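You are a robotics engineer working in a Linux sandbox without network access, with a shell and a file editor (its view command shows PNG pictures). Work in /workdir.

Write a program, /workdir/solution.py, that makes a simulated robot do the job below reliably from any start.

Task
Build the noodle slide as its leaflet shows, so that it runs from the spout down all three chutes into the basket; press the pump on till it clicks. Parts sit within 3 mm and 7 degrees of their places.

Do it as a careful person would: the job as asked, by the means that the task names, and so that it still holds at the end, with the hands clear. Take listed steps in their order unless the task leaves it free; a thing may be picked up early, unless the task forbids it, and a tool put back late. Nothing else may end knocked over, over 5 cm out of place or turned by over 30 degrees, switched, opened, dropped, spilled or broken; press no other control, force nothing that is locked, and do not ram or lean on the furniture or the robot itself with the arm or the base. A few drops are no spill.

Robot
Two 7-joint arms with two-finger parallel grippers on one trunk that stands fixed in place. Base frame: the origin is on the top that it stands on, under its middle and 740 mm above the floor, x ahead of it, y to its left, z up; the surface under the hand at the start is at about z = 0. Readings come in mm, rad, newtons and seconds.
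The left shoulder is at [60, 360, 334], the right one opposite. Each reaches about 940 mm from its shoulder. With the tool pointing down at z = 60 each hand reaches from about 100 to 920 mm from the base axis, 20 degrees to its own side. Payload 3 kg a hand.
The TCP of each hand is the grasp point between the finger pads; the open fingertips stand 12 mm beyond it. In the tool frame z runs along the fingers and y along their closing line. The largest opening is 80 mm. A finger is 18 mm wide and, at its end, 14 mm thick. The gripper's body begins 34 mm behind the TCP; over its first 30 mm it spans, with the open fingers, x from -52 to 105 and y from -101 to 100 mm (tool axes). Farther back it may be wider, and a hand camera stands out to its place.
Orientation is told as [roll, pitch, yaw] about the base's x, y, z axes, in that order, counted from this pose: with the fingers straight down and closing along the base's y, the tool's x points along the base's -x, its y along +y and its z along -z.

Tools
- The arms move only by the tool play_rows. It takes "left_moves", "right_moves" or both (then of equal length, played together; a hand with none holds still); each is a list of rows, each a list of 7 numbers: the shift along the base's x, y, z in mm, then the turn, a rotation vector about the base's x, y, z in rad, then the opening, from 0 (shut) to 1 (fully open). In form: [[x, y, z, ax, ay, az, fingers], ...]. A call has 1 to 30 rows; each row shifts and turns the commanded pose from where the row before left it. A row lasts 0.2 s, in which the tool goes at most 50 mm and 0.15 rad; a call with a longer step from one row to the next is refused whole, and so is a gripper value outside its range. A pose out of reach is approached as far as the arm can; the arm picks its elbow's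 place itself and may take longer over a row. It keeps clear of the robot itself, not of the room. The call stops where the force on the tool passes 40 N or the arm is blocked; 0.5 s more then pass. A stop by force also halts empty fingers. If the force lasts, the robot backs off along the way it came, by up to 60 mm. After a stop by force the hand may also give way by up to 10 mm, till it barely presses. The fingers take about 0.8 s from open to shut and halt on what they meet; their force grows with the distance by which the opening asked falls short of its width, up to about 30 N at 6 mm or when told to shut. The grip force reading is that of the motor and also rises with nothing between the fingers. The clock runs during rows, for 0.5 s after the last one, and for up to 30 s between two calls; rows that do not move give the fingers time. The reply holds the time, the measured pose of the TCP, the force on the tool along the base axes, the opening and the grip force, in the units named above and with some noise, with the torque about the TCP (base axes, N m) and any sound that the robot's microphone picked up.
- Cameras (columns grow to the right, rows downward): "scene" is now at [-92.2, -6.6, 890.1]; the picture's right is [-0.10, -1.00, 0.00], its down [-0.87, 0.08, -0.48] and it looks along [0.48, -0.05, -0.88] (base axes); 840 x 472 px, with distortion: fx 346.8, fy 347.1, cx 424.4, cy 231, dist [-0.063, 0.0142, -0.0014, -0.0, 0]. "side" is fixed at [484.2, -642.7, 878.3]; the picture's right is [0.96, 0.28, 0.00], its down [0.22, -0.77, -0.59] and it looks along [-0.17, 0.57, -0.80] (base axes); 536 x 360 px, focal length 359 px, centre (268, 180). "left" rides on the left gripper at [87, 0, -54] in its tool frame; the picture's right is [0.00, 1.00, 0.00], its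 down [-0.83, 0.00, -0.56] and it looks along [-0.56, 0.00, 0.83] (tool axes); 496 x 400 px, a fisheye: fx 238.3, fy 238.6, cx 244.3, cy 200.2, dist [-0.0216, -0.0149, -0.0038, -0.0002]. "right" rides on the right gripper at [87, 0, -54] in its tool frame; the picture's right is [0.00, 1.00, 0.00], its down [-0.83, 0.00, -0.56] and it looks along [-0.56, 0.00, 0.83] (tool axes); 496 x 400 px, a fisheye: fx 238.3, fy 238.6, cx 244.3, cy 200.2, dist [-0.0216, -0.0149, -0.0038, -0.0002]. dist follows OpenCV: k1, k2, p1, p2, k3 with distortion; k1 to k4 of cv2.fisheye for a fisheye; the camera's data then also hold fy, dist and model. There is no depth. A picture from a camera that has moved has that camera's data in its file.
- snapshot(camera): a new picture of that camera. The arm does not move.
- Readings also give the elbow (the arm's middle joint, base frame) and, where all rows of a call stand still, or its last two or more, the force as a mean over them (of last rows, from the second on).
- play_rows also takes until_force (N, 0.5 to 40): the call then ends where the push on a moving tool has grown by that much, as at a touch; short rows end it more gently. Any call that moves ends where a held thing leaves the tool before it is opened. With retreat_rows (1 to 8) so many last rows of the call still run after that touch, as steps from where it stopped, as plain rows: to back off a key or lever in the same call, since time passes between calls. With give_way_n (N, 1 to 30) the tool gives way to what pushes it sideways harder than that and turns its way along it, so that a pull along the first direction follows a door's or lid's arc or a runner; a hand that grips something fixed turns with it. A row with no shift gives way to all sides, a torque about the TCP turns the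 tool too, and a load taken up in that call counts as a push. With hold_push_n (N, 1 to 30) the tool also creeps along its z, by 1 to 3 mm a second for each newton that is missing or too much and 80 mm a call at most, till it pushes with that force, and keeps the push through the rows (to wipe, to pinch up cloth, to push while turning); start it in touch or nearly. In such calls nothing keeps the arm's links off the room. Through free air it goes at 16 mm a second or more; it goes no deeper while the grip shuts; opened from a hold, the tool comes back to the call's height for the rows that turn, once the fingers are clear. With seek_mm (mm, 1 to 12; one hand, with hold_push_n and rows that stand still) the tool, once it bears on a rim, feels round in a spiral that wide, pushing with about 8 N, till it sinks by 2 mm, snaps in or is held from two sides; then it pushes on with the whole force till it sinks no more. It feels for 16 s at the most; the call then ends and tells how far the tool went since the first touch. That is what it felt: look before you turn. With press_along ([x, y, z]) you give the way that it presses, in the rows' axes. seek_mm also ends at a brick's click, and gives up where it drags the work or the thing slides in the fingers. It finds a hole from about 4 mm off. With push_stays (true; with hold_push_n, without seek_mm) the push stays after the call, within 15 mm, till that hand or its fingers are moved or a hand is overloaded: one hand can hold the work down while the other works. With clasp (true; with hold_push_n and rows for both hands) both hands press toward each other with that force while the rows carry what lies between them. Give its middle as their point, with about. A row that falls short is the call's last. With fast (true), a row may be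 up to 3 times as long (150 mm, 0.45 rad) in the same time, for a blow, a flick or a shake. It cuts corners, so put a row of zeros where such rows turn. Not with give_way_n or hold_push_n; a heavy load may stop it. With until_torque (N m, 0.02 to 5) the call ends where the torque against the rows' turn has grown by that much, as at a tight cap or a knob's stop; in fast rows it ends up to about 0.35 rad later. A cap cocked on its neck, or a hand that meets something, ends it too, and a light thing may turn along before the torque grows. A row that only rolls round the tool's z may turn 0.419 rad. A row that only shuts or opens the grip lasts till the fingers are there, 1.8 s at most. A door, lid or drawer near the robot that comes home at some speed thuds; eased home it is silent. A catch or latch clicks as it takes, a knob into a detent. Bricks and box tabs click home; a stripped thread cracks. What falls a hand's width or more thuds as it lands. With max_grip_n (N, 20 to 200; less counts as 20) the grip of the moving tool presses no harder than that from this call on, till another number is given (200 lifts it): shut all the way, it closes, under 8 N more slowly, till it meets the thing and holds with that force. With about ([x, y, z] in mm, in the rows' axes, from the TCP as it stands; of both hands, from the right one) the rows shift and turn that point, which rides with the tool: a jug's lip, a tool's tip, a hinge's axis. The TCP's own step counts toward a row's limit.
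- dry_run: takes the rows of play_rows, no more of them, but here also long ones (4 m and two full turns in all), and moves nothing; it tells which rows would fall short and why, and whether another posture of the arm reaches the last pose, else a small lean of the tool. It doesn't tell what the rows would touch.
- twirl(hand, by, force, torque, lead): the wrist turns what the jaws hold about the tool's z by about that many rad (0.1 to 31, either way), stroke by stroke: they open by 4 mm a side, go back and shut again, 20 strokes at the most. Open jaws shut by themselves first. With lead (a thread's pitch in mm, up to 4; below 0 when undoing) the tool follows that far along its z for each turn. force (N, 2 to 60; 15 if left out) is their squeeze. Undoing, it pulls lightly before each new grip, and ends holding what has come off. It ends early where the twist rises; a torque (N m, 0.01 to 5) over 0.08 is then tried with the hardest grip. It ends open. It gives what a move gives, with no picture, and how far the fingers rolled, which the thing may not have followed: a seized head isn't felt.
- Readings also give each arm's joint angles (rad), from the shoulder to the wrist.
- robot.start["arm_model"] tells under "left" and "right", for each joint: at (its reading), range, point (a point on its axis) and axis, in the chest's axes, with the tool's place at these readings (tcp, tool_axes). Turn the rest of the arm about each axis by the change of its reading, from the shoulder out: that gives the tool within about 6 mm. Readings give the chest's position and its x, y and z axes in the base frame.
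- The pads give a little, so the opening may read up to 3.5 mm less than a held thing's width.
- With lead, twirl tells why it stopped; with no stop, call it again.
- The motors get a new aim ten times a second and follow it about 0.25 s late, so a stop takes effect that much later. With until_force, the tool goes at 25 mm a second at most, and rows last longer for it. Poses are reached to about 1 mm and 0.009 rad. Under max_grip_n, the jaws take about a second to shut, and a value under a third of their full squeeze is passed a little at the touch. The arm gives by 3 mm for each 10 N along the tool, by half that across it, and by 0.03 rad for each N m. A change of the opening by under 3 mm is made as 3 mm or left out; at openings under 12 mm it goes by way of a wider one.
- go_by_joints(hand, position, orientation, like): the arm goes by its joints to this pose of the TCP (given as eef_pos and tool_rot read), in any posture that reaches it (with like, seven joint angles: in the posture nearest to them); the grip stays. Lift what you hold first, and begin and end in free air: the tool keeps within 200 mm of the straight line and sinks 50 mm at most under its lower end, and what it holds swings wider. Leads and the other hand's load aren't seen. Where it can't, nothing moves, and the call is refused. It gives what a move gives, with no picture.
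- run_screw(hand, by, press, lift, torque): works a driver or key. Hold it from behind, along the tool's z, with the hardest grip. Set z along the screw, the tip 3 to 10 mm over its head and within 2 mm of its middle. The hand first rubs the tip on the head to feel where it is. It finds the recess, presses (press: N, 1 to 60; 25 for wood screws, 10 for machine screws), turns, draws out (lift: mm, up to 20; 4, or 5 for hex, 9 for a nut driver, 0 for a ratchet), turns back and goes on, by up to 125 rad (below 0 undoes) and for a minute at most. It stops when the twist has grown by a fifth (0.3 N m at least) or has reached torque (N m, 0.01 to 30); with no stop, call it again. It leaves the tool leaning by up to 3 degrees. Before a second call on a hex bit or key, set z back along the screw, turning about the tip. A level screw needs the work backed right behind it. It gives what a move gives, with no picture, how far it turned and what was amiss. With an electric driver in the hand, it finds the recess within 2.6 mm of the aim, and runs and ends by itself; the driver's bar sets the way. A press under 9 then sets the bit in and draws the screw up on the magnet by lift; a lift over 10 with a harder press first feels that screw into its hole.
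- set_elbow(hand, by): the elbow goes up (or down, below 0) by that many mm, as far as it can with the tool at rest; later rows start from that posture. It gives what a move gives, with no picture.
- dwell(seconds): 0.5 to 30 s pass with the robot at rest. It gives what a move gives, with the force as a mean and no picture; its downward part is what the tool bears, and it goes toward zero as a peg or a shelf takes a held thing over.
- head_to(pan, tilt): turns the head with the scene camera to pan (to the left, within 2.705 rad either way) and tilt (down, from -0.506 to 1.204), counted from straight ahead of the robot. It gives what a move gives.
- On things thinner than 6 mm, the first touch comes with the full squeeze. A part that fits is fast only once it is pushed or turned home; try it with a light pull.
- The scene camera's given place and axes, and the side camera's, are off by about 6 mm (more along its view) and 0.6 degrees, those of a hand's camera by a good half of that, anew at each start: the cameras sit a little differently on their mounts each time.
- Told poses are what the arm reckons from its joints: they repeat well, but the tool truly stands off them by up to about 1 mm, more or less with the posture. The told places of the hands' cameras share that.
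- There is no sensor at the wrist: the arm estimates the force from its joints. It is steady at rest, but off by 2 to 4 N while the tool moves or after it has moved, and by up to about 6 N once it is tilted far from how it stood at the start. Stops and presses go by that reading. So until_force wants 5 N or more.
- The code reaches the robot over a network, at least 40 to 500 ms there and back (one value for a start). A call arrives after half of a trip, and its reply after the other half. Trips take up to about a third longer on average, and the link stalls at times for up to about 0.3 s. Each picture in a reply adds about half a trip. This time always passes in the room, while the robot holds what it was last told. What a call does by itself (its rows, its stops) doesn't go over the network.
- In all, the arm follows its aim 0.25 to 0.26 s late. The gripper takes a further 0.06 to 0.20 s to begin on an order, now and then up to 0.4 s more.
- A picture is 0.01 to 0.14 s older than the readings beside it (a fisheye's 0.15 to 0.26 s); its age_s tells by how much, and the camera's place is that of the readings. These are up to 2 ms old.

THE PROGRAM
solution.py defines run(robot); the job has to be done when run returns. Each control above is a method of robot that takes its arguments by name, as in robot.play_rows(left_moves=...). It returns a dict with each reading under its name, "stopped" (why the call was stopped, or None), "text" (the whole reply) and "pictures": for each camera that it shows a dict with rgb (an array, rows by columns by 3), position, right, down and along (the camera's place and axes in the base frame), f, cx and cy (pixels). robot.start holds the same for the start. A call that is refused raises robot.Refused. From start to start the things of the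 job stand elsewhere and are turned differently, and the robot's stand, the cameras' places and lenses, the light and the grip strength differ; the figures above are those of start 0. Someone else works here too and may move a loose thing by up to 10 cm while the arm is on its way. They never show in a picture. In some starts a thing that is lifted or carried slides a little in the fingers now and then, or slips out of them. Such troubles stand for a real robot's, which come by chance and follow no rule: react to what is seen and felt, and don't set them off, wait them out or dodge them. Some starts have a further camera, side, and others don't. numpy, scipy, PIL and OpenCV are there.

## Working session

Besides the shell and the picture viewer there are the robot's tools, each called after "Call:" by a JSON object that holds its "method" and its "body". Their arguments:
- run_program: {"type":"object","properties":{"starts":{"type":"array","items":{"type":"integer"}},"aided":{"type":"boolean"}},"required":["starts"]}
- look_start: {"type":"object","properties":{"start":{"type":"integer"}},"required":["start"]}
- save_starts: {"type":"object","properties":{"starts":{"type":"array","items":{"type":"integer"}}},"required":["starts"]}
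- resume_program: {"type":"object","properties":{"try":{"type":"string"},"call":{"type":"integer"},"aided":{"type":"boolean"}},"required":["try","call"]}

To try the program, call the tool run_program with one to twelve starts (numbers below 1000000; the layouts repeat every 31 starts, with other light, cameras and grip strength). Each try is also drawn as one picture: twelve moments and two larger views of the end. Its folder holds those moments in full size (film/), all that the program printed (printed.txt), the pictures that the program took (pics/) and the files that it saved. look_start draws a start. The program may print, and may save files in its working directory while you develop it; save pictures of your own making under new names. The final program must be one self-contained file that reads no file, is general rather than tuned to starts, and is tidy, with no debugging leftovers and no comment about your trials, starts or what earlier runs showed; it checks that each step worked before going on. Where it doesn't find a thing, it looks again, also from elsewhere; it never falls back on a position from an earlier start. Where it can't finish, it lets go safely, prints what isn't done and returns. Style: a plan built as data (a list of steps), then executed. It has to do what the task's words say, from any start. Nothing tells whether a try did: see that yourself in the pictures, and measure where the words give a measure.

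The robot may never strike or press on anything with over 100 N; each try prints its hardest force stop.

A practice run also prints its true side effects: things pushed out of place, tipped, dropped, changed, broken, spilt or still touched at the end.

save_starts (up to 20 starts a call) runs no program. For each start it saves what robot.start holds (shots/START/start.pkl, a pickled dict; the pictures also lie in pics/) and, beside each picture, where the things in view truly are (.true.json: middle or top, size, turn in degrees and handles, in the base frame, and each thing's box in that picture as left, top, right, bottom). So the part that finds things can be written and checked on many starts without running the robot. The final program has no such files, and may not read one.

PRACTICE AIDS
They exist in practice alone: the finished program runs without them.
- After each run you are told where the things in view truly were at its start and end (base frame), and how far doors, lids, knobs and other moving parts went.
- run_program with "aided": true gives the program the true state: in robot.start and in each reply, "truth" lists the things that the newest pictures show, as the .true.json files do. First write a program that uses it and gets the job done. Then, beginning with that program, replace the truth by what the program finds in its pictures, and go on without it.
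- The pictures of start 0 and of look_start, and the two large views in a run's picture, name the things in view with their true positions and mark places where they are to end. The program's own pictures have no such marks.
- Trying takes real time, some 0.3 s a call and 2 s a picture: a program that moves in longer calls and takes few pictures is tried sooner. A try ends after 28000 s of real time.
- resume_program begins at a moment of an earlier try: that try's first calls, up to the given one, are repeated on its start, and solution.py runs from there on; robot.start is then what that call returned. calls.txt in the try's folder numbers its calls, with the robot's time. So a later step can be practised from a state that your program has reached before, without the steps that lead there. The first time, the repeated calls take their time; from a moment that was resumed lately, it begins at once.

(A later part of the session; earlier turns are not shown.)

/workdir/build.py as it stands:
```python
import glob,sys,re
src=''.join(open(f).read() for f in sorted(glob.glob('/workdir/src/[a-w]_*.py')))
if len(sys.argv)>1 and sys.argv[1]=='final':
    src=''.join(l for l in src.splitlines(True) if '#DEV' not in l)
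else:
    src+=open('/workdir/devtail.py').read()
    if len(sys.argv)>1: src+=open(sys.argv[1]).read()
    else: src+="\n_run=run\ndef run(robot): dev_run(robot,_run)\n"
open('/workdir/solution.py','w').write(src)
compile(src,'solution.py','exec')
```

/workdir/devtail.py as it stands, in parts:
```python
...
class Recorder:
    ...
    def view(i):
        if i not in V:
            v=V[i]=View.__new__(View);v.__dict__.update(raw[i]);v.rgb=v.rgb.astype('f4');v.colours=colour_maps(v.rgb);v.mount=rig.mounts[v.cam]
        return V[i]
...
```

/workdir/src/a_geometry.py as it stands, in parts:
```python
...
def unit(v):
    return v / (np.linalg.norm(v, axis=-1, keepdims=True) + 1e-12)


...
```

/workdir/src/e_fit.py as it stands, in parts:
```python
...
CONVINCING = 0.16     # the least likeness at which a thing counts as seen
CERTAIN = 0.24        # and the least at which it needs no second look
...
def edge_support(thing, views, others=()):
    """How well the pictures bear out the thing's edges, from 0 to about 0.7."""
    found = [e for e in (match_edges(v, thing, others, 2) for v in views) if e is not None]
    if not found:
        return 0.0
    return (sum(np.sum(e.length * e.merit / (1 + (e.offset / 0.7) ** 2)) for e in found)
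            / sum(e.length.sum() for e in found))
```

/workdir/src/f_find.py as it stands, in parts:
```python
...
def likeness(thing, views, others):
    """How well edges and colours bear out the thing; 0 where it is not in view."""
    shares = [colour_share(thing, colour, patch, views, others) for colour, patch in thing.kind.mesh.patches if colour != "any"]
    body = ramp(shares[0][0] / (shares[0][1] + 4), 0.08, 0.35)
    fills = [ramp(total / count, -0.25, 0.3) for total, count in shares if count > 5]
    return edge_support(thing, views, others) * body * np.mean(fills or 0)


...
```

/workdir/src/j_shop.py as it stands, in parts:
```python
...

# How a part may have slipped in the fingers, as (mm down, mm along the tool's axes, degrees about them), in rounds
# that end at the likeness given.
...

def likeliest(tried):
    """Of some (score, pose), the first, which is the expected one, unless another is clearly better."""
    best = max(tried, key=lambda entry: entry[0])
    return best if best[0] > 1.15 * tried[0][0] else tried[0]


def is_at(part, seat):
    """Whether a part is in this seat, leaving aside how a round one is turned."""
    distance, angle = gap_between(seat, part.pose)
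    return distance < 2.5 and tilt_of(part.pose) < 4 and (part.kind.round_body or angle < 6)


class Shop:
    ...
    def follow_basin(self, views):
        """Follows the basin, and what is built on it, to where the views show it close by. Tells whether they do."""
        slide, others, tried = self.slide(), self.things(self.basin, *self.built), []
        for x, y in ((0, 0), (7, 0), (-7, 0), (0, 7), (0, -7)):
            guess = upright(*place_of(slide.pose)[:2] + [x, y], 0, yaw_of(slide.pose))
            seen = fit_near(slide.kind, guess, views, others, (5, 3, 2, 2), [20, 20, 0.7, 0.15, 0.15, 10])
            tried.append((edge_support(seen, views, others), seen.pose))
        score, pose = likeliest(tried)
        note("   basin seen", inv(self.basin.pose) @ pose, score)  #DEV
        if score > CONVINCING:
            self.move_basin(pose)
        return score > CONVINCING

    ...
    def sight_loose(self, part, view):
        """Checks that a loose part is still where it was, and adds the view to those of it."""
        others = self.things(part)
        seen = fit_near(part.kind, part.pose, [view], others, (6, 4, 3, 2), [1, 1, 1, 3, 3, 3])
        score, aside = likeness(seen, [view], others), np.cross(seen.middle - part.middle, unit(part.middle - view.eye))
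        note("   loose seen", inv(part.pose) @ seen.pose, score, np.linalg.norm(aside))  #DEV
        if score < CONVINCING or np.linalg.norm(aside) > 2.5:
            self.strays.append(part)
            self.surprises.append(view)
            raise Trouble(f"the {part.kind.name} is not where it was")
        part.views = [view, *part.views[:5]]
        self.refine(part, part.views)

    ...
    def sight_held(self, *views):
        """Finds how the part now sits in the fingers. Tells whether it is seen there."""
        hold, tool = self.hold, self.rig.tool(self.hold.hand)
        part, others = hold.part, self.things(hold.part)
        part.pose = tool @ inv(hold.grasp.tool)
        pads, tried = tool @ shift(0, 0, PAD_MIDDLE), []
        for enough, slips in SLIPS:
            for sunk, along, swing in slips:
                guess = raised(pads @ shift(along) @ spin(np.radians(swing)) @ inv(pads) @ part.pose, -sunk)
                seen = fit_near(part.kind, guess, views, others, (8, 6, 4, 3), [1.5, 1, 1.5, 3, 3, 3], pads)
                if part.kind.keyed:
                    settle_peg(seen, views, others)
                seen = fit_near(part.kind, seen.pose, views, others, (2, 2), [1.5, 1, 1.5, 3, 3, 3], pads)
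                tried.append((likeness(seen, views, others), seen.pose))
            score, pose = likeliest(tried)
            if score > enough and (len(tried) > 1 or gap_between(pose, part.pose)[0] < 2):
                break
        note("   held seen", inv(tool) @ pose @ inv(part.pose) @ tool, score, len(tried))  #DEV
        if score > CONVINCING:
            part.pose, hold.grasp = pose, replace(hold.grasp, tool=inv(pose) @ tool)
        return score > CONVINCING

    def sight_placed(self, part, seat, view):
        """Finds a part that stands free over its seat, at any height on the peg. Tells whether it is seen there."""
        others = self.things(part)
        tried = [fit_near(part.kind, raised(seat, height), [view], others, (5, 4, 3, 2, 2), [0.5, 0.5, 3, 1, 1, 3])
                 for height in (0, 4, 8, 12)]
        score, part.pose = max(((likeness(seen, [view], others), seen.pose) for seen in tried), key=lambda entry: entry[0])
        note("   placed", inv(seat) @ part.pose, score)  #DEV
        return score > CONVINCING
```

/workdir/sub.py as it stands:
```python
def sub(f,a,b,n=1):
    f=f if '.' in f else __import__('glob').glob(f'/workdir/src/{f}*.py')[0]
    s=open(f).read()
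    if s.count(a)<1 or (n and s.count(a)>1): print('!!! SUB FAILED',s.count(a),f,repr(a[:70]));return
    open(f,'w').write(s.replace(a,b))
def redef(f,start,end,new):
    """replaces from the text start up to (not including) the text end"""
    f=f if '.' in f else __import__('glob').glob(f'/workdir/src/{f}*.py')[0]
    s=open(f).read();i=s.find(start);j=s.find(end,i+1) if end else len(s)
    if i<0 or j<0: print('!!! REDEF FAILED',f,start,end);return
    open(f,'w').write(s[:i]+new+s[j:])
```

```bash
cd /workdir && cat src/d_colours.py src/d_views.py src/e_fit.py; cat v11.py
```

```text
# ---------------------------------------------------------------------------
# Pictures
# ---------------------------------------------------------------------------

def ramp(value, low, high):
    return np.clip((value - low) / (high - low), 0, 1)


def colour_maps(rgb):
    """How well each pixel fits each colour. The wooden top in the picture sets the white balance."""
    r, g, b = np.moveaxis(np.log(cv2.GaussianBlur(rgb, (0, 0), 0.6) + 8), -1, 0)
    red, blue = r - g, b - g
    wood = (red > 0.08) & (red < 0.5) & (blue < -0.22) & (blue > -0.55)
    light = g - np.median(g[g > 3])
    if wood.mean() > 0.05:
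        red = red - np.clip(np.median(red[wood]) - 0.235, -0.08, 0.08)
        blue = blue - np.clip(np.median(blue[wood]) + 0.35, -0.08, 0.08)
        light = g - np.median(g[wood])
    cool, orange = blue - red, red + 0.3 * blue
    green = ramp(red + 0.5 * blue, -0.08, -0.18) * ramp(red, 0.13, 0.05) * ramp(blue, -0.1, -0.25)
    neutral = ramp(cool, 0.2, 0.05) * (1 - green)
    scarlet = ramp(red, 0.42, 0.6)
    ringed = ndimage.binary_fill_holes(cv2.dilate(np.uint8(red > 0.42), np.ones((3, 3))))
    return {"green": green,
            "pale": green * ramp(red, -0.25, -0.1),
            "blue": ramp(cool, 0.05, 0.35) * ramp(blue, -0.05, 0.08),
            "red": np.maximum(scarlet, cv2.erode(np.float32(ringed), np.ones((5, 5)))),
            "yellow": ramp(blue, -0.55, -0.75) * ramp(orange, 0.04, -0.02) * ramp(red, 0.05, 0.12),
            "straw": ramp(blue, -0.42, -0.52) * ramp(orange, -0.02, 0.03) * ramp(red, 0.5, 0.42),
            "dark": neutral * ramp(cool, -0.45, -0.3) * ramp(light, 0.2, -0.15),
            "white": neutral * ramp(cool, -0.52, -0.32) * ramp(light, -0.3, 0.0),
            "any": np.zeros_like(red)}


def sample(image, pixels):
    """The image's values at fractional pixels, of any array shape."""
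    flat = np.asarray(pixels, np.float32).reshape(-1, 2)
    width = 4096
    padded = np.resize(flat, (len(flat) // width + 1, width, 2)) if len(flat) > width else flat[None]
    values = cv2.remap(image, padded, None, cv2.INTER_LINEAR, borderMode=cv2.BORDER_REPLICATE)
    return values.reshape(-1, *image.shape[2:])[:len(flat)].reshape(pixels.shape[:-1] + image.shape[2:])


def box_depth(eye, rays, boxes):
    """How far unit rays go till they meet one of the boxes."""
    depth = np.full(len(rays), np.inf)
    for box in boxes:
        reach = (box - eye)[:, None] / (rays + 1e-9)
        enter, leave = reach.min(axis=0).max(axis=1), reach.max(axis=0).min(axis=1)
        depth = np.where((enter < leave) & (enter > 0), np.minimum(depth, enter), depth)
    return depth


def ball_depth(eye, rays, centres, radii):
    """How far unit rays go till they meet one of the balls."""
    offsets = centres - eye
    along = rays @ offsets.T
    inside = radii ** 2 - np.sum(offsets ** 2, axis=1) + along ** 2
    met = (inside > 0) & (along > 0)
    return np.where(met, along - np.sqrt(np.abs(inside)), np.inf).min(axis=1, initial=np.inf)


class View:
    """A picture, where it was taken from, and what the robot itself hides in it."""

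    def __init__(self, picture, told, mount, hands, balls, pads):
        self.rgb = np.asarray(picture["rgb"], np.float32)
        self.told, self.mount = told, mount
        self.hands, self.balls, self.pads = hands, balls, pads
        self.focal = np.array([picture["f"], picture.get("fy", picture["f"])])
        self.centre = np.array([picture["cx"], picture["cy"]]) - 0.5
        self.fisheye = picture.get("model") == "fisheye"
        self.distortion = np.array(picture.get("dist", np.zeros(5)), float)
        self.colours = colour_maps(self.rgb)
        self._robot_depth = None

    @property
    def pose(self):
        return self.told @ self.mount

    @property
    def eye(self):
        return place_of(self.pose)

    def pixels(self, points):
        pose = self.pose
        x, y, z = np.moveaxis((points - place_of(pose)) @ pose[:3, :3], -1, 0)
        k = self.distortion
        if self.fisheye:
            r = np.hypot(x, y) + 1e-9
            t = np.arctan2(r, z)
            t2 = np.minimum(t * t, 1.7)
            scale = t * (1 + t2 * (k[0] + t2 * (k[1] + t2 * (k[2] + t2 * k[3])))) / r
            u, v = x * scale, y * scale
        else:
            a, b = x / np.maximum(z, 1.0), y / np.maximum(z, 1.0)
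            r2 = np.minimum(a * a + b * b, 4.0)
            scale = 1 + r2 * (k[0] + r2 * (k[1] + r2 * k[4]))
            u = a * scale + 2 * k[2] * a * b + k[3] * (r2 + 2 * a * a)
            v = b * scale + 2 * k[3] * a * b + k[2] * (r2 + 2 * b * b)
        return np.stack([u, v], axis=-1) * self.focal + self.centre

    def rays(self, pixels):
        """Unit rays through pixels, in the base frame."""
        matrix = np.array([[self.focal[0], 0, self.centre[0]], [0, self.focal[1], self.centre[1]], [0, 0, 1]])
        undistort = cv2.fisheye.undistortPoints if self.fisheye else cv2.undistortPoints
        flat = undistort(np.asarray(pixels, float).reshape(-1, 1, 2), matrix, self.distortion)[:, 0]
        return unit(np.column_stack([flat, np.ones(len(flat))])) @ self.pose[:3, :3].T

    def _depth_of_robot(self):
        height, width = self.rgb.shape[:2]
        grid = np.stack(np.meshgrid(np.arange(0, width, 3), np.arange(0, height, 3)), axis=-1)
        rays = self.rays(grid)
        depth = ball_depth(self.eye, rays, self.balls[:, :3], self.balls[:, 3])
        for tool, boxes in self.hands:
            depth = np.minimum(depth, box_depth(apply(inv(tool), self.eye), rays @ tool[:3, :3], boxes))
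        depth = np.minimum(depth, 1e5).reshape(grid.shape[:2]).astype(np.float32)
        if self.fisheye:
            depth[np.linalg.norm(grid - self.centre, axis=-1) > 1.0 * self.focal[0]] = 0
        depth[[0, -1]] = depth[:, [0, -1]] = 0
        return cv2.erode(depth, np.ones((3, 3)))

    def shows(self, points, pixels):
        """Which points are in the picture and not behind the robot."""
        if self._robot_depth is None:
            self._robot_depth = self._depth_of_robot()
        cell = np.clip(np.round(pixels / 3).astype(int), 0, np.array(self._robot_depth.shape[::-1]) - 1)
        return np.linalg.norm(points - self.eye, axis=-1) < self._robot_depth[cell[..., 1], cell[..., 0]]


# ---------------------------------------------------------------------------
# Fitting a shape's edges to pictures
# ---------------------------------------------------------------------------

CONVINCING = 0.16     # the least likeness at which a thing counts as seen
CERTAIN = 0.24        # and the least at which it needs no second look
GAMMA = 2.2           # blur is even only in linear light
DEBUG = False  #DEV


@dataclass(eq=False)
class Thing:
    kind: "Kind"
    pose: np.ndarray
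    views: list = field(default_factory=list)       # pictures that show it where it now is
    clicked: bool = False

    @property
    def middle(self):
        return apply(self.pose, self.kind.mesh.middle)

    @property
    def skin(self):
        return apply(self.pose, self.kind.mesh.skin)


def hidden_by(things, eye, points):
    """Which points lie behind one of the things."""
    distance = np.linalg.norm(points - eye, axis=1)
    rays = (points - eye) / distance[:, None]
    hidden = np.zeros(len(points), bool)
    for thing in things:
        offset, radius = thing.middle - eye, thing.kind.mesh.radius
        along = rays @ offset
        near = (offset @ offset - along ** 2 < radius ** 2) & (along - radius < distance) & ~hidden
        if near.any():
            depth = thing.kind.mesh.depth(apply(inv(thing.pose), eye), rays[near] @ thing.pose[:3, :3])
            hidden[near] = depth < distance[near] - 2.0
    return hidden


@dataclass
class Edges:
    """A thing's visible edge samples in one view, and where the picture has edges near them."""
    points: np.ndarray
    across: np.ndarray      # px that a sample moves across its edge for a shift of 1 mm
    length: np.ndarray      # px of edge that it stands for
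    offset: np.ndarray      # px to the edge in the picture
    merit: np.ndarray


def match_edges(view, thing, others, reach):
    """Looks up to reach px to both sides of each visible edge sample."""
    mesh, pose, eye = thing.kind.mesh, thing.pose, view.eye
    own_eye = apply(inv(pose), eye)
    facing = np.einsum("nkj,nj->nk", mesh.edge_faces, mesh.edge_points - own_eye) < 0
    outline = facing[:, 0] != facing[:, 1]
    index = np.flatnonzero(outline | (facing[:, 0] & mesh.edge_sharp))
    if thing not in view.pads:
        points = apply(pose, mesh.edge_points[index])
        index = index[view.shows(points, view.pixels(points))]
    stride = len(index) // 600 + 1
    index = index[::stride]
    distance = np.linalg.norm(mesh.edge_points[index] - own_eye, axis=1)
    rays = (mesh.edge_points[index] - own_eye) / distance[:, None]
    across = np.cross(rays, mesh.edge_spans[index])
    length = np.linalg.norm(across, axis=1) * stride * view.focal[0] / distance
    across = unit(across) * np.sign(np.sum(across * mesh.edge_faces[index].sum(axis=1), axis=1))[:, None]
    points = apply(pose, mesh.edge_points[index])
    keep = (mesh.depth(own_eye, unit(rays + across * 1e-4)) > distance - 1.5) & ~hidden_by(others, eye, points)
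    if keep.sum() < 8:
        return None
    index, points, distance, length = index[keep], points[keep], distance[keep], length[keep]
    across = across[keep] @ pose[:3, :3].T
    middle = view.pixels(points)
    stroke = view.pixels(points + across * (distance / view.focal[0])[:, None]) - middle
    steps = np.arange(-round(2 * reach) - 5, round(2 * reach) + 6) / 2
    line = middle[:, None] + stroke[:, None] * steps[:, None]
    rgb, match = sample(view.rgb, line), np.zeros(line.shape[:2])
    for colour in np.unique(mesh.edge_colours[index]):
        own = mesh.edge_colours[index] == colour
        match[own] = sample(view.colours[COLOURS[colour]], line[own])
    light = rgb ** GAMMA / 255
    slope = np.linalg.norm(light[:, 5:-3] - light[:, 3:-5], axis=2)
    contrast = np.linalg.norm(rgb[:, 5:-3] - rgb[:, 3:-5], axis=2) / (rgb[:, 4:-4].mean(axis=2) + 40)
    drop = (match[:, :-8] + match[:, 2:-6] - match[:, 6:-2] - match[:, 8:]) / 2
    merit = contrast / (contrast + 0.15) * (0.6 + 0.6 * drop * outline[index, None])
    peak = (slope[:, 1:-1] >= slope[:, :-2]) & (slope[:, 1:-1] > slope[:, 2:])
    merit = merit[:, 1:-1] * peak
    steps = steps[5:-5]
    best = np.argmax(merit * (1 - 0.5 * (steps / reach) ** 2), axis=1)
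    row = np.arange(len(best))
    before, at, after = (slope[row, best + k] for k in range(3))
    offset = steps[best] + np.clip(0.25 * (after - before) / (2 * at - before - after + 1e-6), -0.3, 0.3)
    return Edges(points, across * (view.focal[0] / distance)[:, None], length, offset, merit[row, best])


def stiffness(pose, about, sigmas):
    """Weights that tie a pose to a guess: three sigmas in mm, three in degrees, along the axes of about."""
    lever = np.cross(np.eye(3), place_of(about) - place_of(pose))
    rows = np.block([[np.eye(3), -lever], [np.zeros((3, 3)), np.eye(3)]])
    rows = np.kron(np.eye(2), about[:3, :3].T) @ rows
    rows /= (np.array(sigmas) * np.repeat([1, np.pi / 180], 3))[:, None]
    return rows.T @ rows


def fit(things, views, others=(), reaches=(4, 3, 2, 2), ties=None, mounts=()):
    """Moves the things (and the camera mounts that are given) till their edges meet those in the views.

    ties maps a thing to a pose that is guessed for it and the stiffness of that guess."""
    size = 6 * (len(things) + len(mounts))
    for reach in reaches:
        rows, offsets, weights = [np.zeros((0, size))], [np.zeros(0)], [np.zeros(0)]
        for view, thing in [(v, t) for v in views for t in (*things, *(v.pads if mounts else ()))]:
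            edges = match_edges(view, thing, [t for t in (*things, *others) if t is not thing], reach)
            if edges is None:
                continue
            J = np.zeros((len(edges.points), size))
            if thing in things:
                k = things.index(thing)
                J[:, 6 * k:6 * k + 6] = np.hstack([edges.across, np.cross(edges.points - place_of(thing.pose), edges.across)])
            for k, mount in enumerate(mounts, len(things)):
                if mount is view.mount:
                    axes = view.pose[:3, :3]
                    J[:, 6 * k:6 * k + 6] = -np.hstack([edges.across @ axes, np.cross(edges.points - view.eye, edges.across) @ axes])
            rows.append(J)
            offsets.append(edges.offset)
            weights.append(edges.merit * edges.length / max(1.0, edges.length.sum() / 250))
        J, offset, weight = np.concatenate(rows), np.concatenate(offsets), np.concatenate(weights)
        tied = np.diag(np.resize([0.05] * 3 + [20.0] * 3, size))
        pull = np.zeros(size)
        guesses = [(thing.pose, *(ties or {}).get(thing, (thing.pose, np.zeros((6, 6))))) for thing in things]
        guesses += [(mount, np.eye(4), stiffness(mount, mount, [2, 2, 5, 0.3, 0.3, 0.3])) for mount in mounts]
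        for k, (now, guess, stiff) in enumerate(guesses):
            tied[6 * k:6 * k + 6, 6 * k:6 * k + 6] += stiff
            pull[6 * k:6 * k + 6] = stiff @ step_between(now, guess)
        step = np.zeros(size)
        for tolerance in (0.7 * reach, 0.4 * reach, 0.25 * reach):
            w = weight / (1 + ((offset - J @ step) / tolerance) ** 2)
            step = np.linalg.solve(J.T @ (J * w[:, None]) + tied, J.T @ (w * offset) + pull)
        for k, thing in enumerate(things):
            thing.pose = nudged(thing.pose, step[6 * k:6 * k + 6])
        for k, mount in enumerate(mounts, len(things)):
            mount[:] = mount @ nudged(np.eye(4), step[6 * k:6 * k + 6])


def fit_near(kind, guess, views, others, reaches, sigmas, about=None):
    """A thing of the kind, fitted while tied to a guessed pose by sigmas along the axes of about (or its own)."""
    thing = Thing(kind, guess)
    fit([thing], views, others, reaches, {thing: (guess, stiffness(guess, guess if about is None else about, sigmas))})
    return thing


def edge_support(thing, views, others=()):
    """How well the pictures bear out the thing's edges, from 0 to about 0.7."""
    found = [e for e in (match_edges(v, thing, others, 2) for v in views) if e is not None]
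    if not found:
        return 0.0
    return (sum(np.sum(e.length * e.merit / (1 + (e.offset / 0.7) ** 2)) for e in found)
            / sum(e.length.sum() for e in found))
import dev
from rp import *
ims=[];old=Shop.sight_held
def sh(self,*views):
    h=self.hold;p0=self.rig.tool(h.hand)@inv(h.grasp.tool);r=old(self,*views);t0=Thing(h.part.kind,p0);o=self.things(h.part)
    print(dev.NOTES[-1],'expected: edge %.2f like %.2f'%(edge_support(t0,views,o),likeness(t0,views,o)),'found edge %.2f'%edge_support(h.part,views,o))
    c=place_of(self.rig.tool(h.hand))-Z*40
    from u7 import crop
    ims.extend([crop(views[0],[],c,110,2,1.2),crop(views[0],[t0],c,110,2,1.2),crop(views[0],[h.part],c,110,2,1.2)]);return r
Shop.sight_held=sh
for a in (('020_start42',308,319),('020_start35',373,384),('020_start67',466,477)): replay(*a)
save('a.png',grid(ims,3))
```

```bash
cd /workdir && cat src/b_tkinds.py src/f_find.py src/g_rig.py
```

```text
@dataclass(eq=False)
class Grip:
    """A way to take a part: the pads' middle on the origin of the pose, closing along its y."""
    pose: np.ndarray
    width: float
    pitches: tuple          # degrees by which the hand may lean about the closing line
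    cost: float = 0.0
    all_round: bool = True  # it may be turned about the part's axis


@dataclass(eq=False)
class Kind:
    name: str
    colour: str             # what it is looked for by
    mesh: Mesh
    attitudes: tuple = ((0, 0),)    # (roll, pitch) in degrees, in which it can come to rest
    grips: tuple = ()
    rivals: tuple = ()      # moves of it that leave it looking much the same
    count: int = 1
    round_body: bool = False
    keyed: bool = False     # round, but for a square socket
    top: float = 0.0        # height of the face under its peg
    band: float = 200.0     # it is looked for up to this height
    yaws: tuple = ()        # the ways it can face, if not all

    @property
    def hides_socket(self):
        """Whether only a look from below tells how it is turned."""
        return self.keyed and not self.top


POSTS = {"black post": ("dark", -108.0, 70.0), "red post": ("red", -30.0, 8.0),
         "first green post": ("green", 37.5, -70.0), "second green post": ("green", 90.0, 17.5),
         "third green post": ("green", 2.5, 70.0)}
POST_TOP, BASIN_FLOOR, RING = 36.0, 4.0, (-76.0, -62.0)
CHUTE_AXIS = shift(0, 0, 42.3) @ turn(Y, 5)
TUMBLED = tuple((0, pitch) for pitch in (0, 23, 45, 65, 90, 112))
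STEEP, SIDEWAYS = (0, 15, 30, 45), (60, 75, 90, 105, 120, 135, 150, 180)
AWKWARD = 5.0           # the cost of a grip that is for need only


def cylinder(radius, low, high, sides=24):
    return lathe([(0, low), (radius, low), (radius, high), (0, high)], sides)


def basin_mesh():
    sheets = [("blue", tray(123.65, 98.25, [(0, 0), (8, 0), (11, 34.3), (8.8, 34.3), (5.8, BASIN_FLOOR)]))]
    for colour, x, y in POSTS.values():
        sheets += [(colour, cylinder(15.45, 0, POST_TOP) + [x, y, 0]), (colour, peg(POST_TOP) + [x, y, 0])]
    around = np.radians(np.arange(-90, 271, 30))
    tube = np.column_stack([32.2 + 2 * np.cos(around), 11.9 + 2 * np.sin(around)])
    return Mesh(*sheets, ("white", lathe(tube) + [*RING, 0]), spacing=3.5)


def leaflet_mesh():
    section = np.array([[0, -97, 5], [0, -95, 4], [0, 56, 265], [0, 54, 266], [0, -97, 5]], float)
    core = np.tile(section[:4].mean(axis=0), (5, 1))
    return Mesh(("white", np.stack([core - X * 210, section - X * 210, section + X * 210, core + X * 210])), spacing=7)


def chute_mesh():
    end_plate = lathe([(0, -87.5), (19.5, -87.5), (19.5, -85.5), (0, -85.5)], 12, (-90, 90))
    return Mesh(("green", apply(CHUTE_AXIS, trough(-87.5, 87.4, 20.0, 16.9))),
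                ("green", apply(CHUTE_AXIS @ turn(Y, 90), end_plate)),
                ("green", cylinder(12.7, 0, 23)), spacing=3)


def spout_mesh():
    nozzle = lathe([(0, 12.7), (5.6, 12.7), (5.6, 28.5), (3, 32), (0, 32)], 12) + [42.3, 0, 0]
    return Mesh(("yellow", cylinder(13.6, 0, 35.7)), ("yellow", nozzle),
                ("yellow", apply(shift(0, 0, 28.2) @ turn(Y, 90), cylinder(5.5, 10, 42, 12))))


def dish_mesh():
    bowl = lathe([(0, 0), (13.9, 0), (13.9, 15.1), (26.9, 34.3), (21, 28.9)])
    return Mesh(("red", bowl), ("any", lathe([(21, 28.9), (0, 28.9)])), ("any", socket()))


def basket_mesh():
    profile = [(0, 0), (28.9, 0), (38, 49.6), (41.1, 50.5), (38.1, 50.6), (26.9, 2.7), (0, 2.7)]
    return Mesh(("straw", lathe(profile, 32)), spacing=3)


def pad_mesh():
    """The back half of a finger's pad, in the tool frame with the hand shut."""
    outline = np.array([[1, 0, -1], [-1, 0, -1], [-1, 0, 1], [1, 0, 1], [1, 0, -1]]) * [9.8, 0, 7.07]
    return Mesh(("dark", np.stack([outline + 3 * Y, outline + 9.2 * Y, 0 * outline + 9.2 * Y]) + 1.33 * Z), spacing=1)


def pegged_kind(name, colour, peg_colour, radius, height, low_grip, **more):
    grips = [Grip(shift(0, 0, height - 8.5), 2 * radius, STEEP), Grip(shift(0, 0, low_grip), 2 * radius, SIDEWAYS),
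             Grip(shift(0, 0, height - 10), 2 * radius, SIDEWAYS[:4], 3.0),
             *(Grip(shift(0, 0, z), 2 * radius, (45, *SIDEWAYS[:6]), AWKWARD) for z in (4, height / 2, height - 4))]
    if height + PEG_LENGTH < 65:
        grips.append(Grip(shift(0, 0, (height + PEG_LENGTH) / 2) @ turn(X, 90), height + PEG_LENGTH, (0,), AWKWARD))
    mesh = Mesh((colour, cylinder(radius, 0, height)), (peg_colour, peg(height)), ("any", socket()))
    end_for_end = shift(0, 0, height) @ turn(X, 180)
    return Kind(name, colour, mesh, grips=grips, rivals=(end_for_end,), round_body=True, keyed=True, top=height, **more)


def chute_grips():
    """Across the trough, by the foot, or by one wall at an angle below its rim."""
    grips = [Grip(CHUTE_AXIS @ shift(x, 0, -1), 40.0, (0, 15, 30), abs(x) / 20, False) for x in range(-60, 61, 20)]
    grips.append(Grip(shift(0, 0, 6) @ turn(Z, 90), 25.6, SIDEWAYS, all_round=False))
    for x, side, angle in itertools.product((0, -25, 25, -50, 50), (0, 180), (20, 30)):
        inner, rim = 16.9 * np.cos(np.radians(angle)), 16.9 * np.sin(np.radians(angle))
        wall = shift(x, 0, 0) @ turn(Z, side) @ turn(X, -angle) @ shift(0, (20 + inner) / 2, 10 - rim)
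        grips.append(Grip(CHUTE_AXIS @ wall, 20 - inner, (0, 15), AWKWARD + abs(x) / 20, False))
    return grips


PAD = Kind("pad", "dark", pad_mesh())
FOOT = Kind("foot of an arm", "white", Mesh(("white", cylinder(88, 0, 150)), spacing=4))
BASIN = Kind("basin", "blue", basin_mesh(), rivals=(turn(Z, 180),))
LEAFLET = Kind("leaflet", "white", leaflet_mesh(), band=50.0, yaws=tuple(range(-120, -59, 4)),
               rivals=tuple(shift(x, 0, 0) for x in range(-190, 191, 20)))
JOINT = pegged_kind("joint", "green", "pale", 15.05, 42.0, 9.5, attitudes=TUMBLED, count=6)
PUMP = pegged_kind("pump", "dark", "dark", 20.0, 45.0, 11, attitudes=TUMBLED)
RISER = pegged_kind("riser", "white", "white", 12.0, 140.0, 80, attitudes=((0, 0), (0, 90)))
DISH = Kind("dish", "red", dish_mesh(), ((0, 0), (0, 30), (0, 69), (0, 180)), round_body=True, keyed=True,
            grips=(Grip(shift(0, 0, 33.5), 53.6, (0, 15, 30)), Grip(shift(0, 0, 5.5), 27.8, (75, 90, 105, 120, 150, 180))))
BASKET = Kind("basket", "straw", basket_mesh(), ((0, 0), (0, 13), (0, 76), (0, 180)), round_body=True,
              grips=(Grip(shift(0, 36, 39) @ turn(X, -12.5), 5.0, STEEP), Grip(shift(0, 0, 9), 63.0, SIDEWAYS, 3.0)))
SPOUT = Kind("spout", "yellow", spout_mesh(),
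             ((0, 0), (0, 22), (0, -22), (25, 0), (-25, 0), (90, 10), (-90, 10), (180, 0)),
             grips=(Grip(shift(0, 0, 26), 27.6, STEEP), Grip(shift(0, 0, 9), 27.6, SIDEWAYS),
                    Grip(shift(0, 0, 17.85) @ turn(X, 90), 35.7, (0,), AWKWARD),
                    *(Grip(shift(27, 0, 28.2) @ turn(X, roll), 11.0, STEEP[:3], AWKWARD, False) for roll in range(0, 360, 30))))
CHUTE = Kind("chute", "green", chute_mesh(),
             ((0, 0), (0, 12), (0, -14), (0, -24), (22, 0), (-22, 0), (80, 0), (-80, 0), (180, -5)),
             chute_grips(), (turn(Z, 180), CHUTE_AXIS @ turn(Z, 180) @ inv(CHUTE_AXIS)), count=3)
PARTS = (BASKET, DISH, PUMP, SPOUT, CHUTE, JOINT, RISER)


# ---------------------------------------------------------------------------
# Finding things: colour proposes poses, edges decide
# ---------------------------------------------------------------------------

def colour_vote(views, colour, points, known):
    """The share of the views in which each point has the colour, leaving out what known things account for."""
    total, count = np.zeros(len(points)), np.full(len(points), 0.3)
    for view in views:
        free = np.ones(view.rgb.shape[:2], np.float32)
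        for skin in (thing.skin for thing in known if thing.kind.colour == colour):
            outline = view.pixels(skin)
            outline = outline[view.shows(skin, outline)]
            if len(outline):
                cv2.fillConvexPoly(free, cv2.convexHull(np.int32(outline.round())), 0)
        pixels = view.pixels(points)
        shown = view.shows(points, pixels) * sample(free, pixels)
        total += sample(view.colours[colour], pixels) * shown
        count += shown
    return total / count


@functools.cache
def templates(kind):
    """The kind at rest in many ways: the cell size, and for each way a pose, cells on it and cells beside it."""
    mesh, found = kind.mesh, []
    cell = max(5.0, mesh.radius / 20)
    for roll, pitch in kind.attitudes:
        turns = 1 if kind.round_body and pitch % 180 == 0 else 16 if mesh.radius < 60 else 36
        for yaw in kind.yaws or np.arange(turns) * 360 / turns:
            pose = turn(Z, yaw) @ turn(Y, pitch) @ turn(X, roll) @ shift(-mesh.middle)
            pose = shift(0, 0, BASIN_FLOOR - apply(pose, mesh.corners)[:, 2].min()) @ pose
            skin = apply(pose, mesh.skin)
            on = np.unique(np.round(skin[skin[:, 2] < kind.band] / cell).astype(int), axis=0)
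            half = np.abs(on[:, :2]).max() + 3
            footprint = np.zeros((2 * half + 1,) * 2, bool)
            footprint[on[:, 0] + half, on[:, 1] + half] = True
            away = ndimage.distance_transform_edt(~ndimage.binary_fill_holes(footprint))
            ring = np.argwhere((away > 0.9) & (away < 2.3)) - half
            spread = np.arange(120)
            beside = np.column_stack([ring[spread * len(ring) // 120], on[spread * 7919 % len(on), 2]])
            found.append((pose, on[spread * len(on) // 120], beside))
    return cell, *(np.array(column) for column in zip(*found))


@functools.cache
def square_ends(kind):
    """A round part's socket and peg, which alone tell how it is turned."""
    sheets = [("any", socket())] + [("any", peg(kind.top))] * bool(kind.top)
    return Kind("ends", "any", Mesh(*sheets, spacing=1.5))


def nearest_views(views, point, count):
    seen = [v for v in views if v.shows(point, v.pixels(point))]
    return sorted(seen, key=lambda v: np.linalg.norm(v.eye - point) / v.focal[0])[:count]


def colour_share(thing, colour, patch, views, others):
    """How much of the colour the views have on a patch of the thing, and on how many samples they show the patch."""
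    own = patch[::len(patch) // 60 + 1]
    points, total, count = apply(thing.pose, own), 0.0, 0
    for view in views:
        pixels, eye = view.pixels(points), apply(inv(thing.pose), view.eye)
        shown = view.shows(points, pixels) & ~hidden_by(others, view.eye, points)
        shown &= thing.kind.mesh.depth(eye, unit(own - eye)) > np.linalg.norm(own - eye, axis=1) - 12
        total += sample(view.colours[colour], pixels)[shown].sum()
        count += shown.sum()
    return total, count


def likeness(thing, views, others):
    """How well edges and colours bear out the thing; 0 where it is not in view."""
    shares = [colour_share(thing, colour, patch, views, others) for colour, patch in thing.kind.mesh.patches if colour != "any"]
    body = ramp(shares[0][0] / (shares[0][1] + 4), 0.08, 0.35)
    fills = [ramp(total / count, -0.25, 0.3) for total, count in shares if count > 5]
    return edge_support(thing, views, others) * body * np.mean(fills or 0)


def overlaps(thing, other):
    """Whether much of the thing would lie in the other, or under the leaflet."""
    axes = 2 if other.kind is LEAFLET else 3
    return np.mean(cKDTree(other.skin[:, :axes]).query(thing.skin[::3, :axes], distance_upper_bound=5)[0] < 5) > 0.3


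def upright_tie(thing, z, give):
    """Ties a thing to standing straight at a height, within so many mm."""
    guess = upright(*place_of(thing.pose)[:2], z, yaw_of(thing.pose))
    return {thing: (guess, stiffness(thing.pose, guess, [100, 100, give, 0.05, 0.05, 100]))}


def best_fit(kind, guesses, views, others, reaches):
    """The guessed pose that fits best once it is refined, as (likeness, thing)."""
    tried = []
    for pose in guesses:
        thing = Thing(kind, pose)
        fit([thing], views, others, reaches, None if kind in PARTS else upright_tie(thing, 0, 0.05))
        tried.append((likeness(thing, views, others), thing))
    return max(tried, key=lambda entry: entry[0])


def settle_peg(thing, views, others):
    """Turns a round part about its axis to where its peg and socket fit the views best. Tells how well they do."""
    ends, angles = square_ends(thing.kind), np.arange(0, 90, 5)
    support = [edge_support(Thing(ends, thing.pose @ turn(Z, a)), views, [thing, *others]) for a in angles]
    smooth = ndimage.gaussian_filter1d(support, 0.8, mode="wrap")
    if smooth.max() > 0.08:
        thing.pose = thing.pose @ turn(Z, wrap(angles[smooth.argmax()], 90))
    return smooth.max()


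def colour_volume(views, colour, known, grid):
    """The colour's vote on a grid of points, worked out only where a coarse look finds some."""
    coarse = grid[1::3, 1::3, ::2]
    rough = colour_vote(views, colour, coarse.reshape(-1, 3), known).reshape(coarse.shape[:3])
    likely = cv2.resize(np.uint8(ndimage.maximum_filter(rough.max(axis=2), 3) > 0.2), grid.shape[1::-1]) > 0
    vote = np.zeros(grid.shape[:3], np.float32)
    vote[likely] = colour_vote(views, colour, grid[likely].reshape(-1, 3), known).reshape(-1, grid.shape[2])
    for thing in known:
        cells = np.round((thing.skin - grid[0, 0, 0]) / (grid[1, 1, 1] - grid[0, 0, 0])).astype(int)
        vote[tuple(cells[((cells >= 0) & (cells < vote.shape)).all(axis=1)].T)] = -1
        if thing.kind is LEAFLET:
            vote[cKDTree(thing.skin[:, :2]).query(grid[:, :, 0, :2], distance_upper_bound=15)[0] < 15] = -1
    vote[ndimage.minimum_filter(vote, 3) < 0] = 0
    return vote


def proposals(kind, views, known, low, high, lift):
    """Places between two corners, up to lift above the table, and how well each template fits the colours there."""
    cell, _, on, beside = templates(kind)
    margin, height, lifts = np.abs(beside[..., :2]).max(), on[..., 2].max() + 1, int(lift / cell) + 1
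    xs, ys = (np.arange(a - margin * cell, b + (margin + 1) * cell, cell) for a, b in zip(low, high))
    grid = np.stack(np.meshgrid(xs, ys, np.arange(height + lifts - 1) * cell, indexing="ij"), axis=-1)
    vote = colour_volume(views, kind.colour, known, grid)
    strongest = np.lib.stride_tricks.sliding_window_view(vote, height, axis=2).max(axis=3)
    spots = np.argwhere(strongest[margin:-margin, margin:-margin, ::2] > (0.4 if kind in PARTS else -1))
    spots = spots * [1, 1, 2] + [margin, margin, 0]
    strides = np.array(vote.strides) // vote.itemsize
    index, flat = (spots @ strides)[:, None], vote.ravel()
    scores = [flat[index + a].mean(axis=1) - flat[index + b].mean(axis=1) for a, b in zip(on @ strides, beside @ strides)]
    return grid[tuple(spots.T)], np.array(scores)


def levelled(thing):
    """The pose, turned about the thing's middle till its axis is upright or level, whichever is nearer."""
    tilt, axis = tilt_of(thing.pose), np.cross(thing.pose[:3, 2], Z)
    return shift(thing.middle) @ turn(axis, wrap(tilt, 90)) @ shift(-thing.middle) @ thing.pose


def best_rival(thing, views, others, reaches):
    """The thing or one of its look-alike poses, whichever fits best, as (likeness, thing)."""
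    kind, tried = thing.kind, []
    steepest = max(tilt_of(pose) for pose in templates(kind)[1]) + 15
    for pose in [thing.pose] + [levelled(thing)] * kind.round_body:
        for rival in [pose] + [pose @ move for move in kind.rivals if tilt_of(pose @ move) < steepest]:
            _, seen = best_fit(kind, [rival], views, others, reaches)
            if kind.keyed:
                settle_peg(seen, views, others)
            tried.append(best_fit(kind, [seen.pose], views, others, (2, 2)))
    return max(tried, key=lambda entry: entry[0])


def find(kind, views, known, low, high, wanted, lift=0.0):
    """Up to so many things of a kind, other than the known ones, as (likeness, thing), best first."""
    cell, poses = templates(kind)[:2]
    places, scores = proposals(kind, views, known, low, high, lift)
    found = []
    for _ in range(wanted + 7):
        if scores.max(initial=0) < 0.12 or sum(score > CERTAIN for score, _ in found) == wanted:
            break
        near = np.linalg.norm(places - places[scores.max(axis=0).argmax()], axis=1) < 12 + kind.mesh.radius / 5
        local = np.where(near, scores, 0)
        guesses = [shift(places[local[k].argmax()]) @ poses[k] for k in np.argsort(-local.max(axis=1))[:14]]
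        scores[:, near] = 0
        close = nearest_views(views, apply(guesses[0], kind.mesh.middle), 7)
        others = known + [thing for _, thing in found]
        _, thing = best_fit(kind, guesses, close, others, (1.4 * cell, cell, 3))
        score, thing = best_rival(thing, close, others, (cell, 4, 3))
        DEBUG and print('   ',kind.name,round(local.max(),2),round(score,2),thing.middle.round(),len(close))  #DEV
        if score > CONVINCING and len(close) >= min(2, len(views)) and not any(overlaps(thing, other) for other in others):
            thing.views = close
            found.append((score, thing))
            scores[:, cKDTree(thing.skin[:, :2]).query(places[:, :2])[0] < 8] = 0
    return sorted(found, key=lambda entry: -entry[0])[:wanted]


# ---------------------------------------------------------------------------
# The robot's controls
# ---------------------------------------------------------------------------

SIDE = {"left": 1, "right": -1}
OTHER = {"left": "right", "right": "left"}


class Trouble(Exception):
    """Something did not go as planned."""


class Unsure(Trouble):
    """The part is still held, but not as planned. Nothing else can have changed."""


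class Rig:
    """The robot, in terms of poses and views."""

    def __init__(self, robot):
        self.robot, self.state = robot, dict(robot.start)
        self.arms = {hand: Arm(robot.start, hand) for hand in SIDE}
        self.mounts = {camera: np.eye(4) for camera in ("scene", *SIDE)}
        self.asked = dict.fromkeys(SIDE, MAX_OPENING)
        self.last_moved = "left"
        self.sounds = []

    def call(self, control, **arguments):
        try:
            reply = getattr(self.robot, control)(**arguments)
        except self.robot.Refused as refusal:
            raise Trouble(f"{control} was refused: {refusal}") from None
        if control != "snapshot":
            self.state.update(reply)
        if "heard" in reply:
            self.sounds.append(str(reply["heard"]))
        return reply

    def tool(self, hand):
        pose = shift(self.state[f"{hand}_eef_pos"])
        pose[:3, :3] = Rotation.from_euler("xyz", self.state[f"{hand}_tool_rot"]).as_matrix()
        return pose @ FINGERS_DOWN

    def posture(self, hand):
        return np.array(self.state[f"{hand}_joint angles"])

    def width(self, hand):
        return self.state[f"{hand}_grip_width"]

    def force(self, hand):  #DEV
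        return np.array(self.state[f"{hand}_wrist_force"])  #DEV
  #DEV
    def rows(self, hand, poses):
        fingers = min(1.0, self.asked[hand] / MAX_OPENING)
        return [[*step_between(a, b).tolist(), fingers] for a, b in zip([self.tool(hand), *poses], poses)]

    def play(self, hand, poses, **options):
        """Goes through the poses, one to a row. Returns the last reply."""
        rows, self.last_moved = self.rows(hand, poses), hand
        for first in range(0, len(rows), 30):
            reply = self.call("play_rows", **{f"{hand}_moves": rows[first:first + 30]}, **options)
            if reply["stopped"]:
                break
        return reply

    def slide(self, hand, goal, mm=30.0, **options):
        """Goes straight to a pose, by so many mm a row. Returns why it stopped short, or None."""
        return self.play(hand, poses_between(self.tool(hand), goal, mm, mm / 300) + [goal], **options)["stopped"]

    def settle(self, hand, goal):
        """Goes to a pose close by, and corrects what it misses it by."""
        for _ in range(4):
            self.play(hand, [goal, goal])
            distance, angle = gap_between(self.tool(hand), goal)
            if distance < 0.6 and angle < 0.4:
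                break

    def fingers(self, hand, opening):
        if opening != self.asked[hand]:
            self.asked[hand] = opening
            self.play(hand, [self.tool(hand)] * 2)

    def jump(self, hand, goal, posture):
        """Goes by the joints to a pose and posture. Tells whether the robot found a way."""
        angles = Rotation.from_matrix((goal @ FINGERS_DOWN)[:3, :3]).as_euler("xyz")
        try:
            return not self.call("go_by_joints", hand=hand, position=place_of(goal).tolist(), orientation=angles.tolist(),
                                 like=posture.tolist())["stopped"]
        except Trouble:
            return False

    def look(self, camera):
        picture = self.call("snapshot", camera=camera)["pictures"][camera]
        hands, balls = [], [[[0, 0, 10, 60]]]       # the foot of the head's stand, and then the arms
        for hand, arm in self.arms.items():
            balls.append([[arm.shoulder[0] - back, arm.shoulder[1], 0, 88] for back in (0, 50, 100)])
            boxes = hand_boxes(self.width(hand))
            hands.append((self.tool(hand), np.delete(boxes, CAMERA_BOXES, axis=0) if hand == camera else boxes))
            seen = arm.ball_link < (4 if hand == camera else 7)
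            balls.append(np.column_stack([arm.balls(self.posture(hand))[0], arm.ball_radius])[seen])
        told, pads = frame(picture["right"], picture["along"], picture["position"]), []
        if camera in SIDE:
            told = self.tool(camera) @ CAMERA_ON_TOOL
            pads = [Thing(PAD, self.tool(camera) @ turn(Z, a) @ shift(0, self.width(camera) / 2, 0)) for a in (0, 180)]
        return View(picture, told, self.mounts[camera], hands, np.concatenate(balls), pads)
```

```bash
cd /workdir && export OMP_NUM_THREADS=1 OPENBLAS_NUM_THREADS=1 && cat > ed.py <<'EOF'
from sub import *
sub('f_find','''def likeness(thing, views, others):
    """How well edges and colours bear out the thing; 0 where it is not in view."""''','''def likeness(thing, views, others, leniency=1.0):
    """How well edges and colours bear out the thing; 0 where it is not in view. Leniency makes up for weak colours."""''')
sub('f_find','''    return edge_support(thing, views, others) * body * np.mean(fills or 0)''','''    return edge_support(thing, views, others) * min(1.0, leniency * body * np.mean(fills or 0))''')
redef('j_shop','# How a part may have slipped','@dataclass\nclass Hold','''LENIENT = 2.0           # where a thing is known to be about there, its edges tell more than its colour

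# How a part may have slipped in the fingers, as (mm down, mm along the tool's axes, degrees about them). They are tried
# in rounds, each with how likely it is and with the likeness at which no further round is needed.
SLIPS = ((1.0, 2 * CONVINCING, [(0, 0 * X, 0 * Y)]),
         (0.87, CERTAIN, [(sunk, 0 * X, pitch * Y) for sunk in (0, 6, 12, 18) for pitch in (0, 12, -12, 28, -28)][1:]
          + [(0, 0 * X, swing) for swing in (4 * X, -4 * X, 5 * Z, -5 * Z)]),
         (0.75, CONVINCING, [(0, x * X + z * Z, pitch * Y) for x in (0, -8, 8) for z in (0, 8, 16, -8)
                             for pitch in (0, 20, -20, 42, -42, 65, -65)]))


''')
sub('j_shop','for enough, slips in SLIPS:','for odds, enough, slips in SLIPS:')
sub('j_shop','''                tried.append((likeness(seen, views, others), seen.pose))
            score, pose = likeliest(tried)
            if score > enough''','''                tried.append((odds * likeness(seen, views, others, LENIENT), seen.pose))
            score, pose = max(tried, key=lambda entry: entry[0])
            if score > enough''')
sub('j_shop','''        score, aside = likeness(seen, [view], others), np.cross(seen.middle - part.middle, unit(part.middle - view.eye))
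''','''        score = likeness(seen, [view], others, LENIENT)
        aside = np.cross(seen.middle - part.middle, unit(part.middle - view.eye))
''')
sub('j_shop','''        score, part.pose = max(((likeness(seen, [view], others), seen.pose) for seen in tried), key=lambda entry: entry[0])
''','''        scores = [likeness(seen, [view], others, LENIENT) for seen in tried]
        score, part.pose = max(scores), tried[np.argmax(scores)].pose
''')
redef('j_shop','def likeliest','def is_at','')
sub('j_shop','''            tried.append((edge_support(seen, views, others), seen.pose))
        score, pose = likeliest(tried)
''','''            tried.append((edge_support(seen, views, others) * (0.87 if x or y else 1.0), seen.pose))
        score, pose = max(tried, key=lambda entry: entry[0])
''')
EOF
python ed.py && grep -n "likeliest" src/* ; sed -n 1,40p src/j_shop.py; python build.py && python v11.py
```

```text
# ---------------------------------------------------------------------------
# What is known about the workplace, and how the hands get about in it
# ---------------------------------------------------------------------------

LEVELS = (0.0, BASIN_FLOOR, 8.0)    # what a part can stand on: the table, the basin, a board
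UNSEEN_TOP = 170.0      # no part stands higher on the table than this
PARTS_REACH = 640.0     # the parts lie up to this far to either side of the basin
BOARD = 400.0           # parts on one board lie within this of each other
SEARCHED = ((370, 0), (220, -280), (220, 280), (500, -280), (500, 280), (170, 0), (560, 0), (350, -480), (350, 480))

LENIENT = 2.0           # where a thing is known to be about there, its edges tell more than its colour

# How a part may have slipped in the fingers, as (mm down, mm along the tool's axes, degrees about them). They are tried
# in rounds, each with how likely it is and with the likeness at which no further round is needed.
SLIPS = ((1.0, 2 * CONVINCING, [(0, 0 * X, 0 * Y)]),
         (0.87, CERTAIN, [(sunk, 0 * X, pitch * Y) for sunk in (0, 6, 12, 18) for pitch in (0, 12, -12, 28, -28)][1:]
          + [(0, 0 * X, swing) for swing in (4 * X, -4 * X, 5 * Z, -5 * Z)]),
         (0.75, CONVINCING, [(0, x * X + z * Z, pitch * Y) for x in (0, -8, 8) for z in (0, 8, 16, -8)
                             for pitch in (0, 20, -20, 42, -42, 65, -65)]))


@dataclass
class Hold:
    hand: str
    part: Thing
    grasp: Grasp
    source: np.ndarray      # where the part was taken from
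    doubtful: bool          # the holding hand's camera does not tell enough of how it sits
    troubles: int = 0


def viewpoint(target, distance, yaw, elevation):
    """The tool pose from which the hand's camera looks at a point."""
    tool = turn(Z, yaw) @ turn(Y, elevation - 56) @ FINGERS_DOWN
    camera = tool @ CAMERA_ON_TOOL
    return shift(np.asarray(target) - camera[:3, 2] * distance - place_of(camera)) @ tool


318    held seen <1.1 -0.1 -0.8|-0.2 0.1 -0.8> 0.26 24 expected: edge 0.22 like 0.13 found edge 0.26
fit riser (black post): the right hand ended 687 mm and 92 degrees short (None)
log ends
fit riser (black post): the left hand can't get up
fit riser (black post): the left hand can't get up
diverged at 376: play_rows for snapshot
476    held seen <1.1 -0.2 -1.0|-0.1 -0.0 -0.3> 0.35 1 expected: edge 0.28 like 0.28 found edge 0.35
log ends
```

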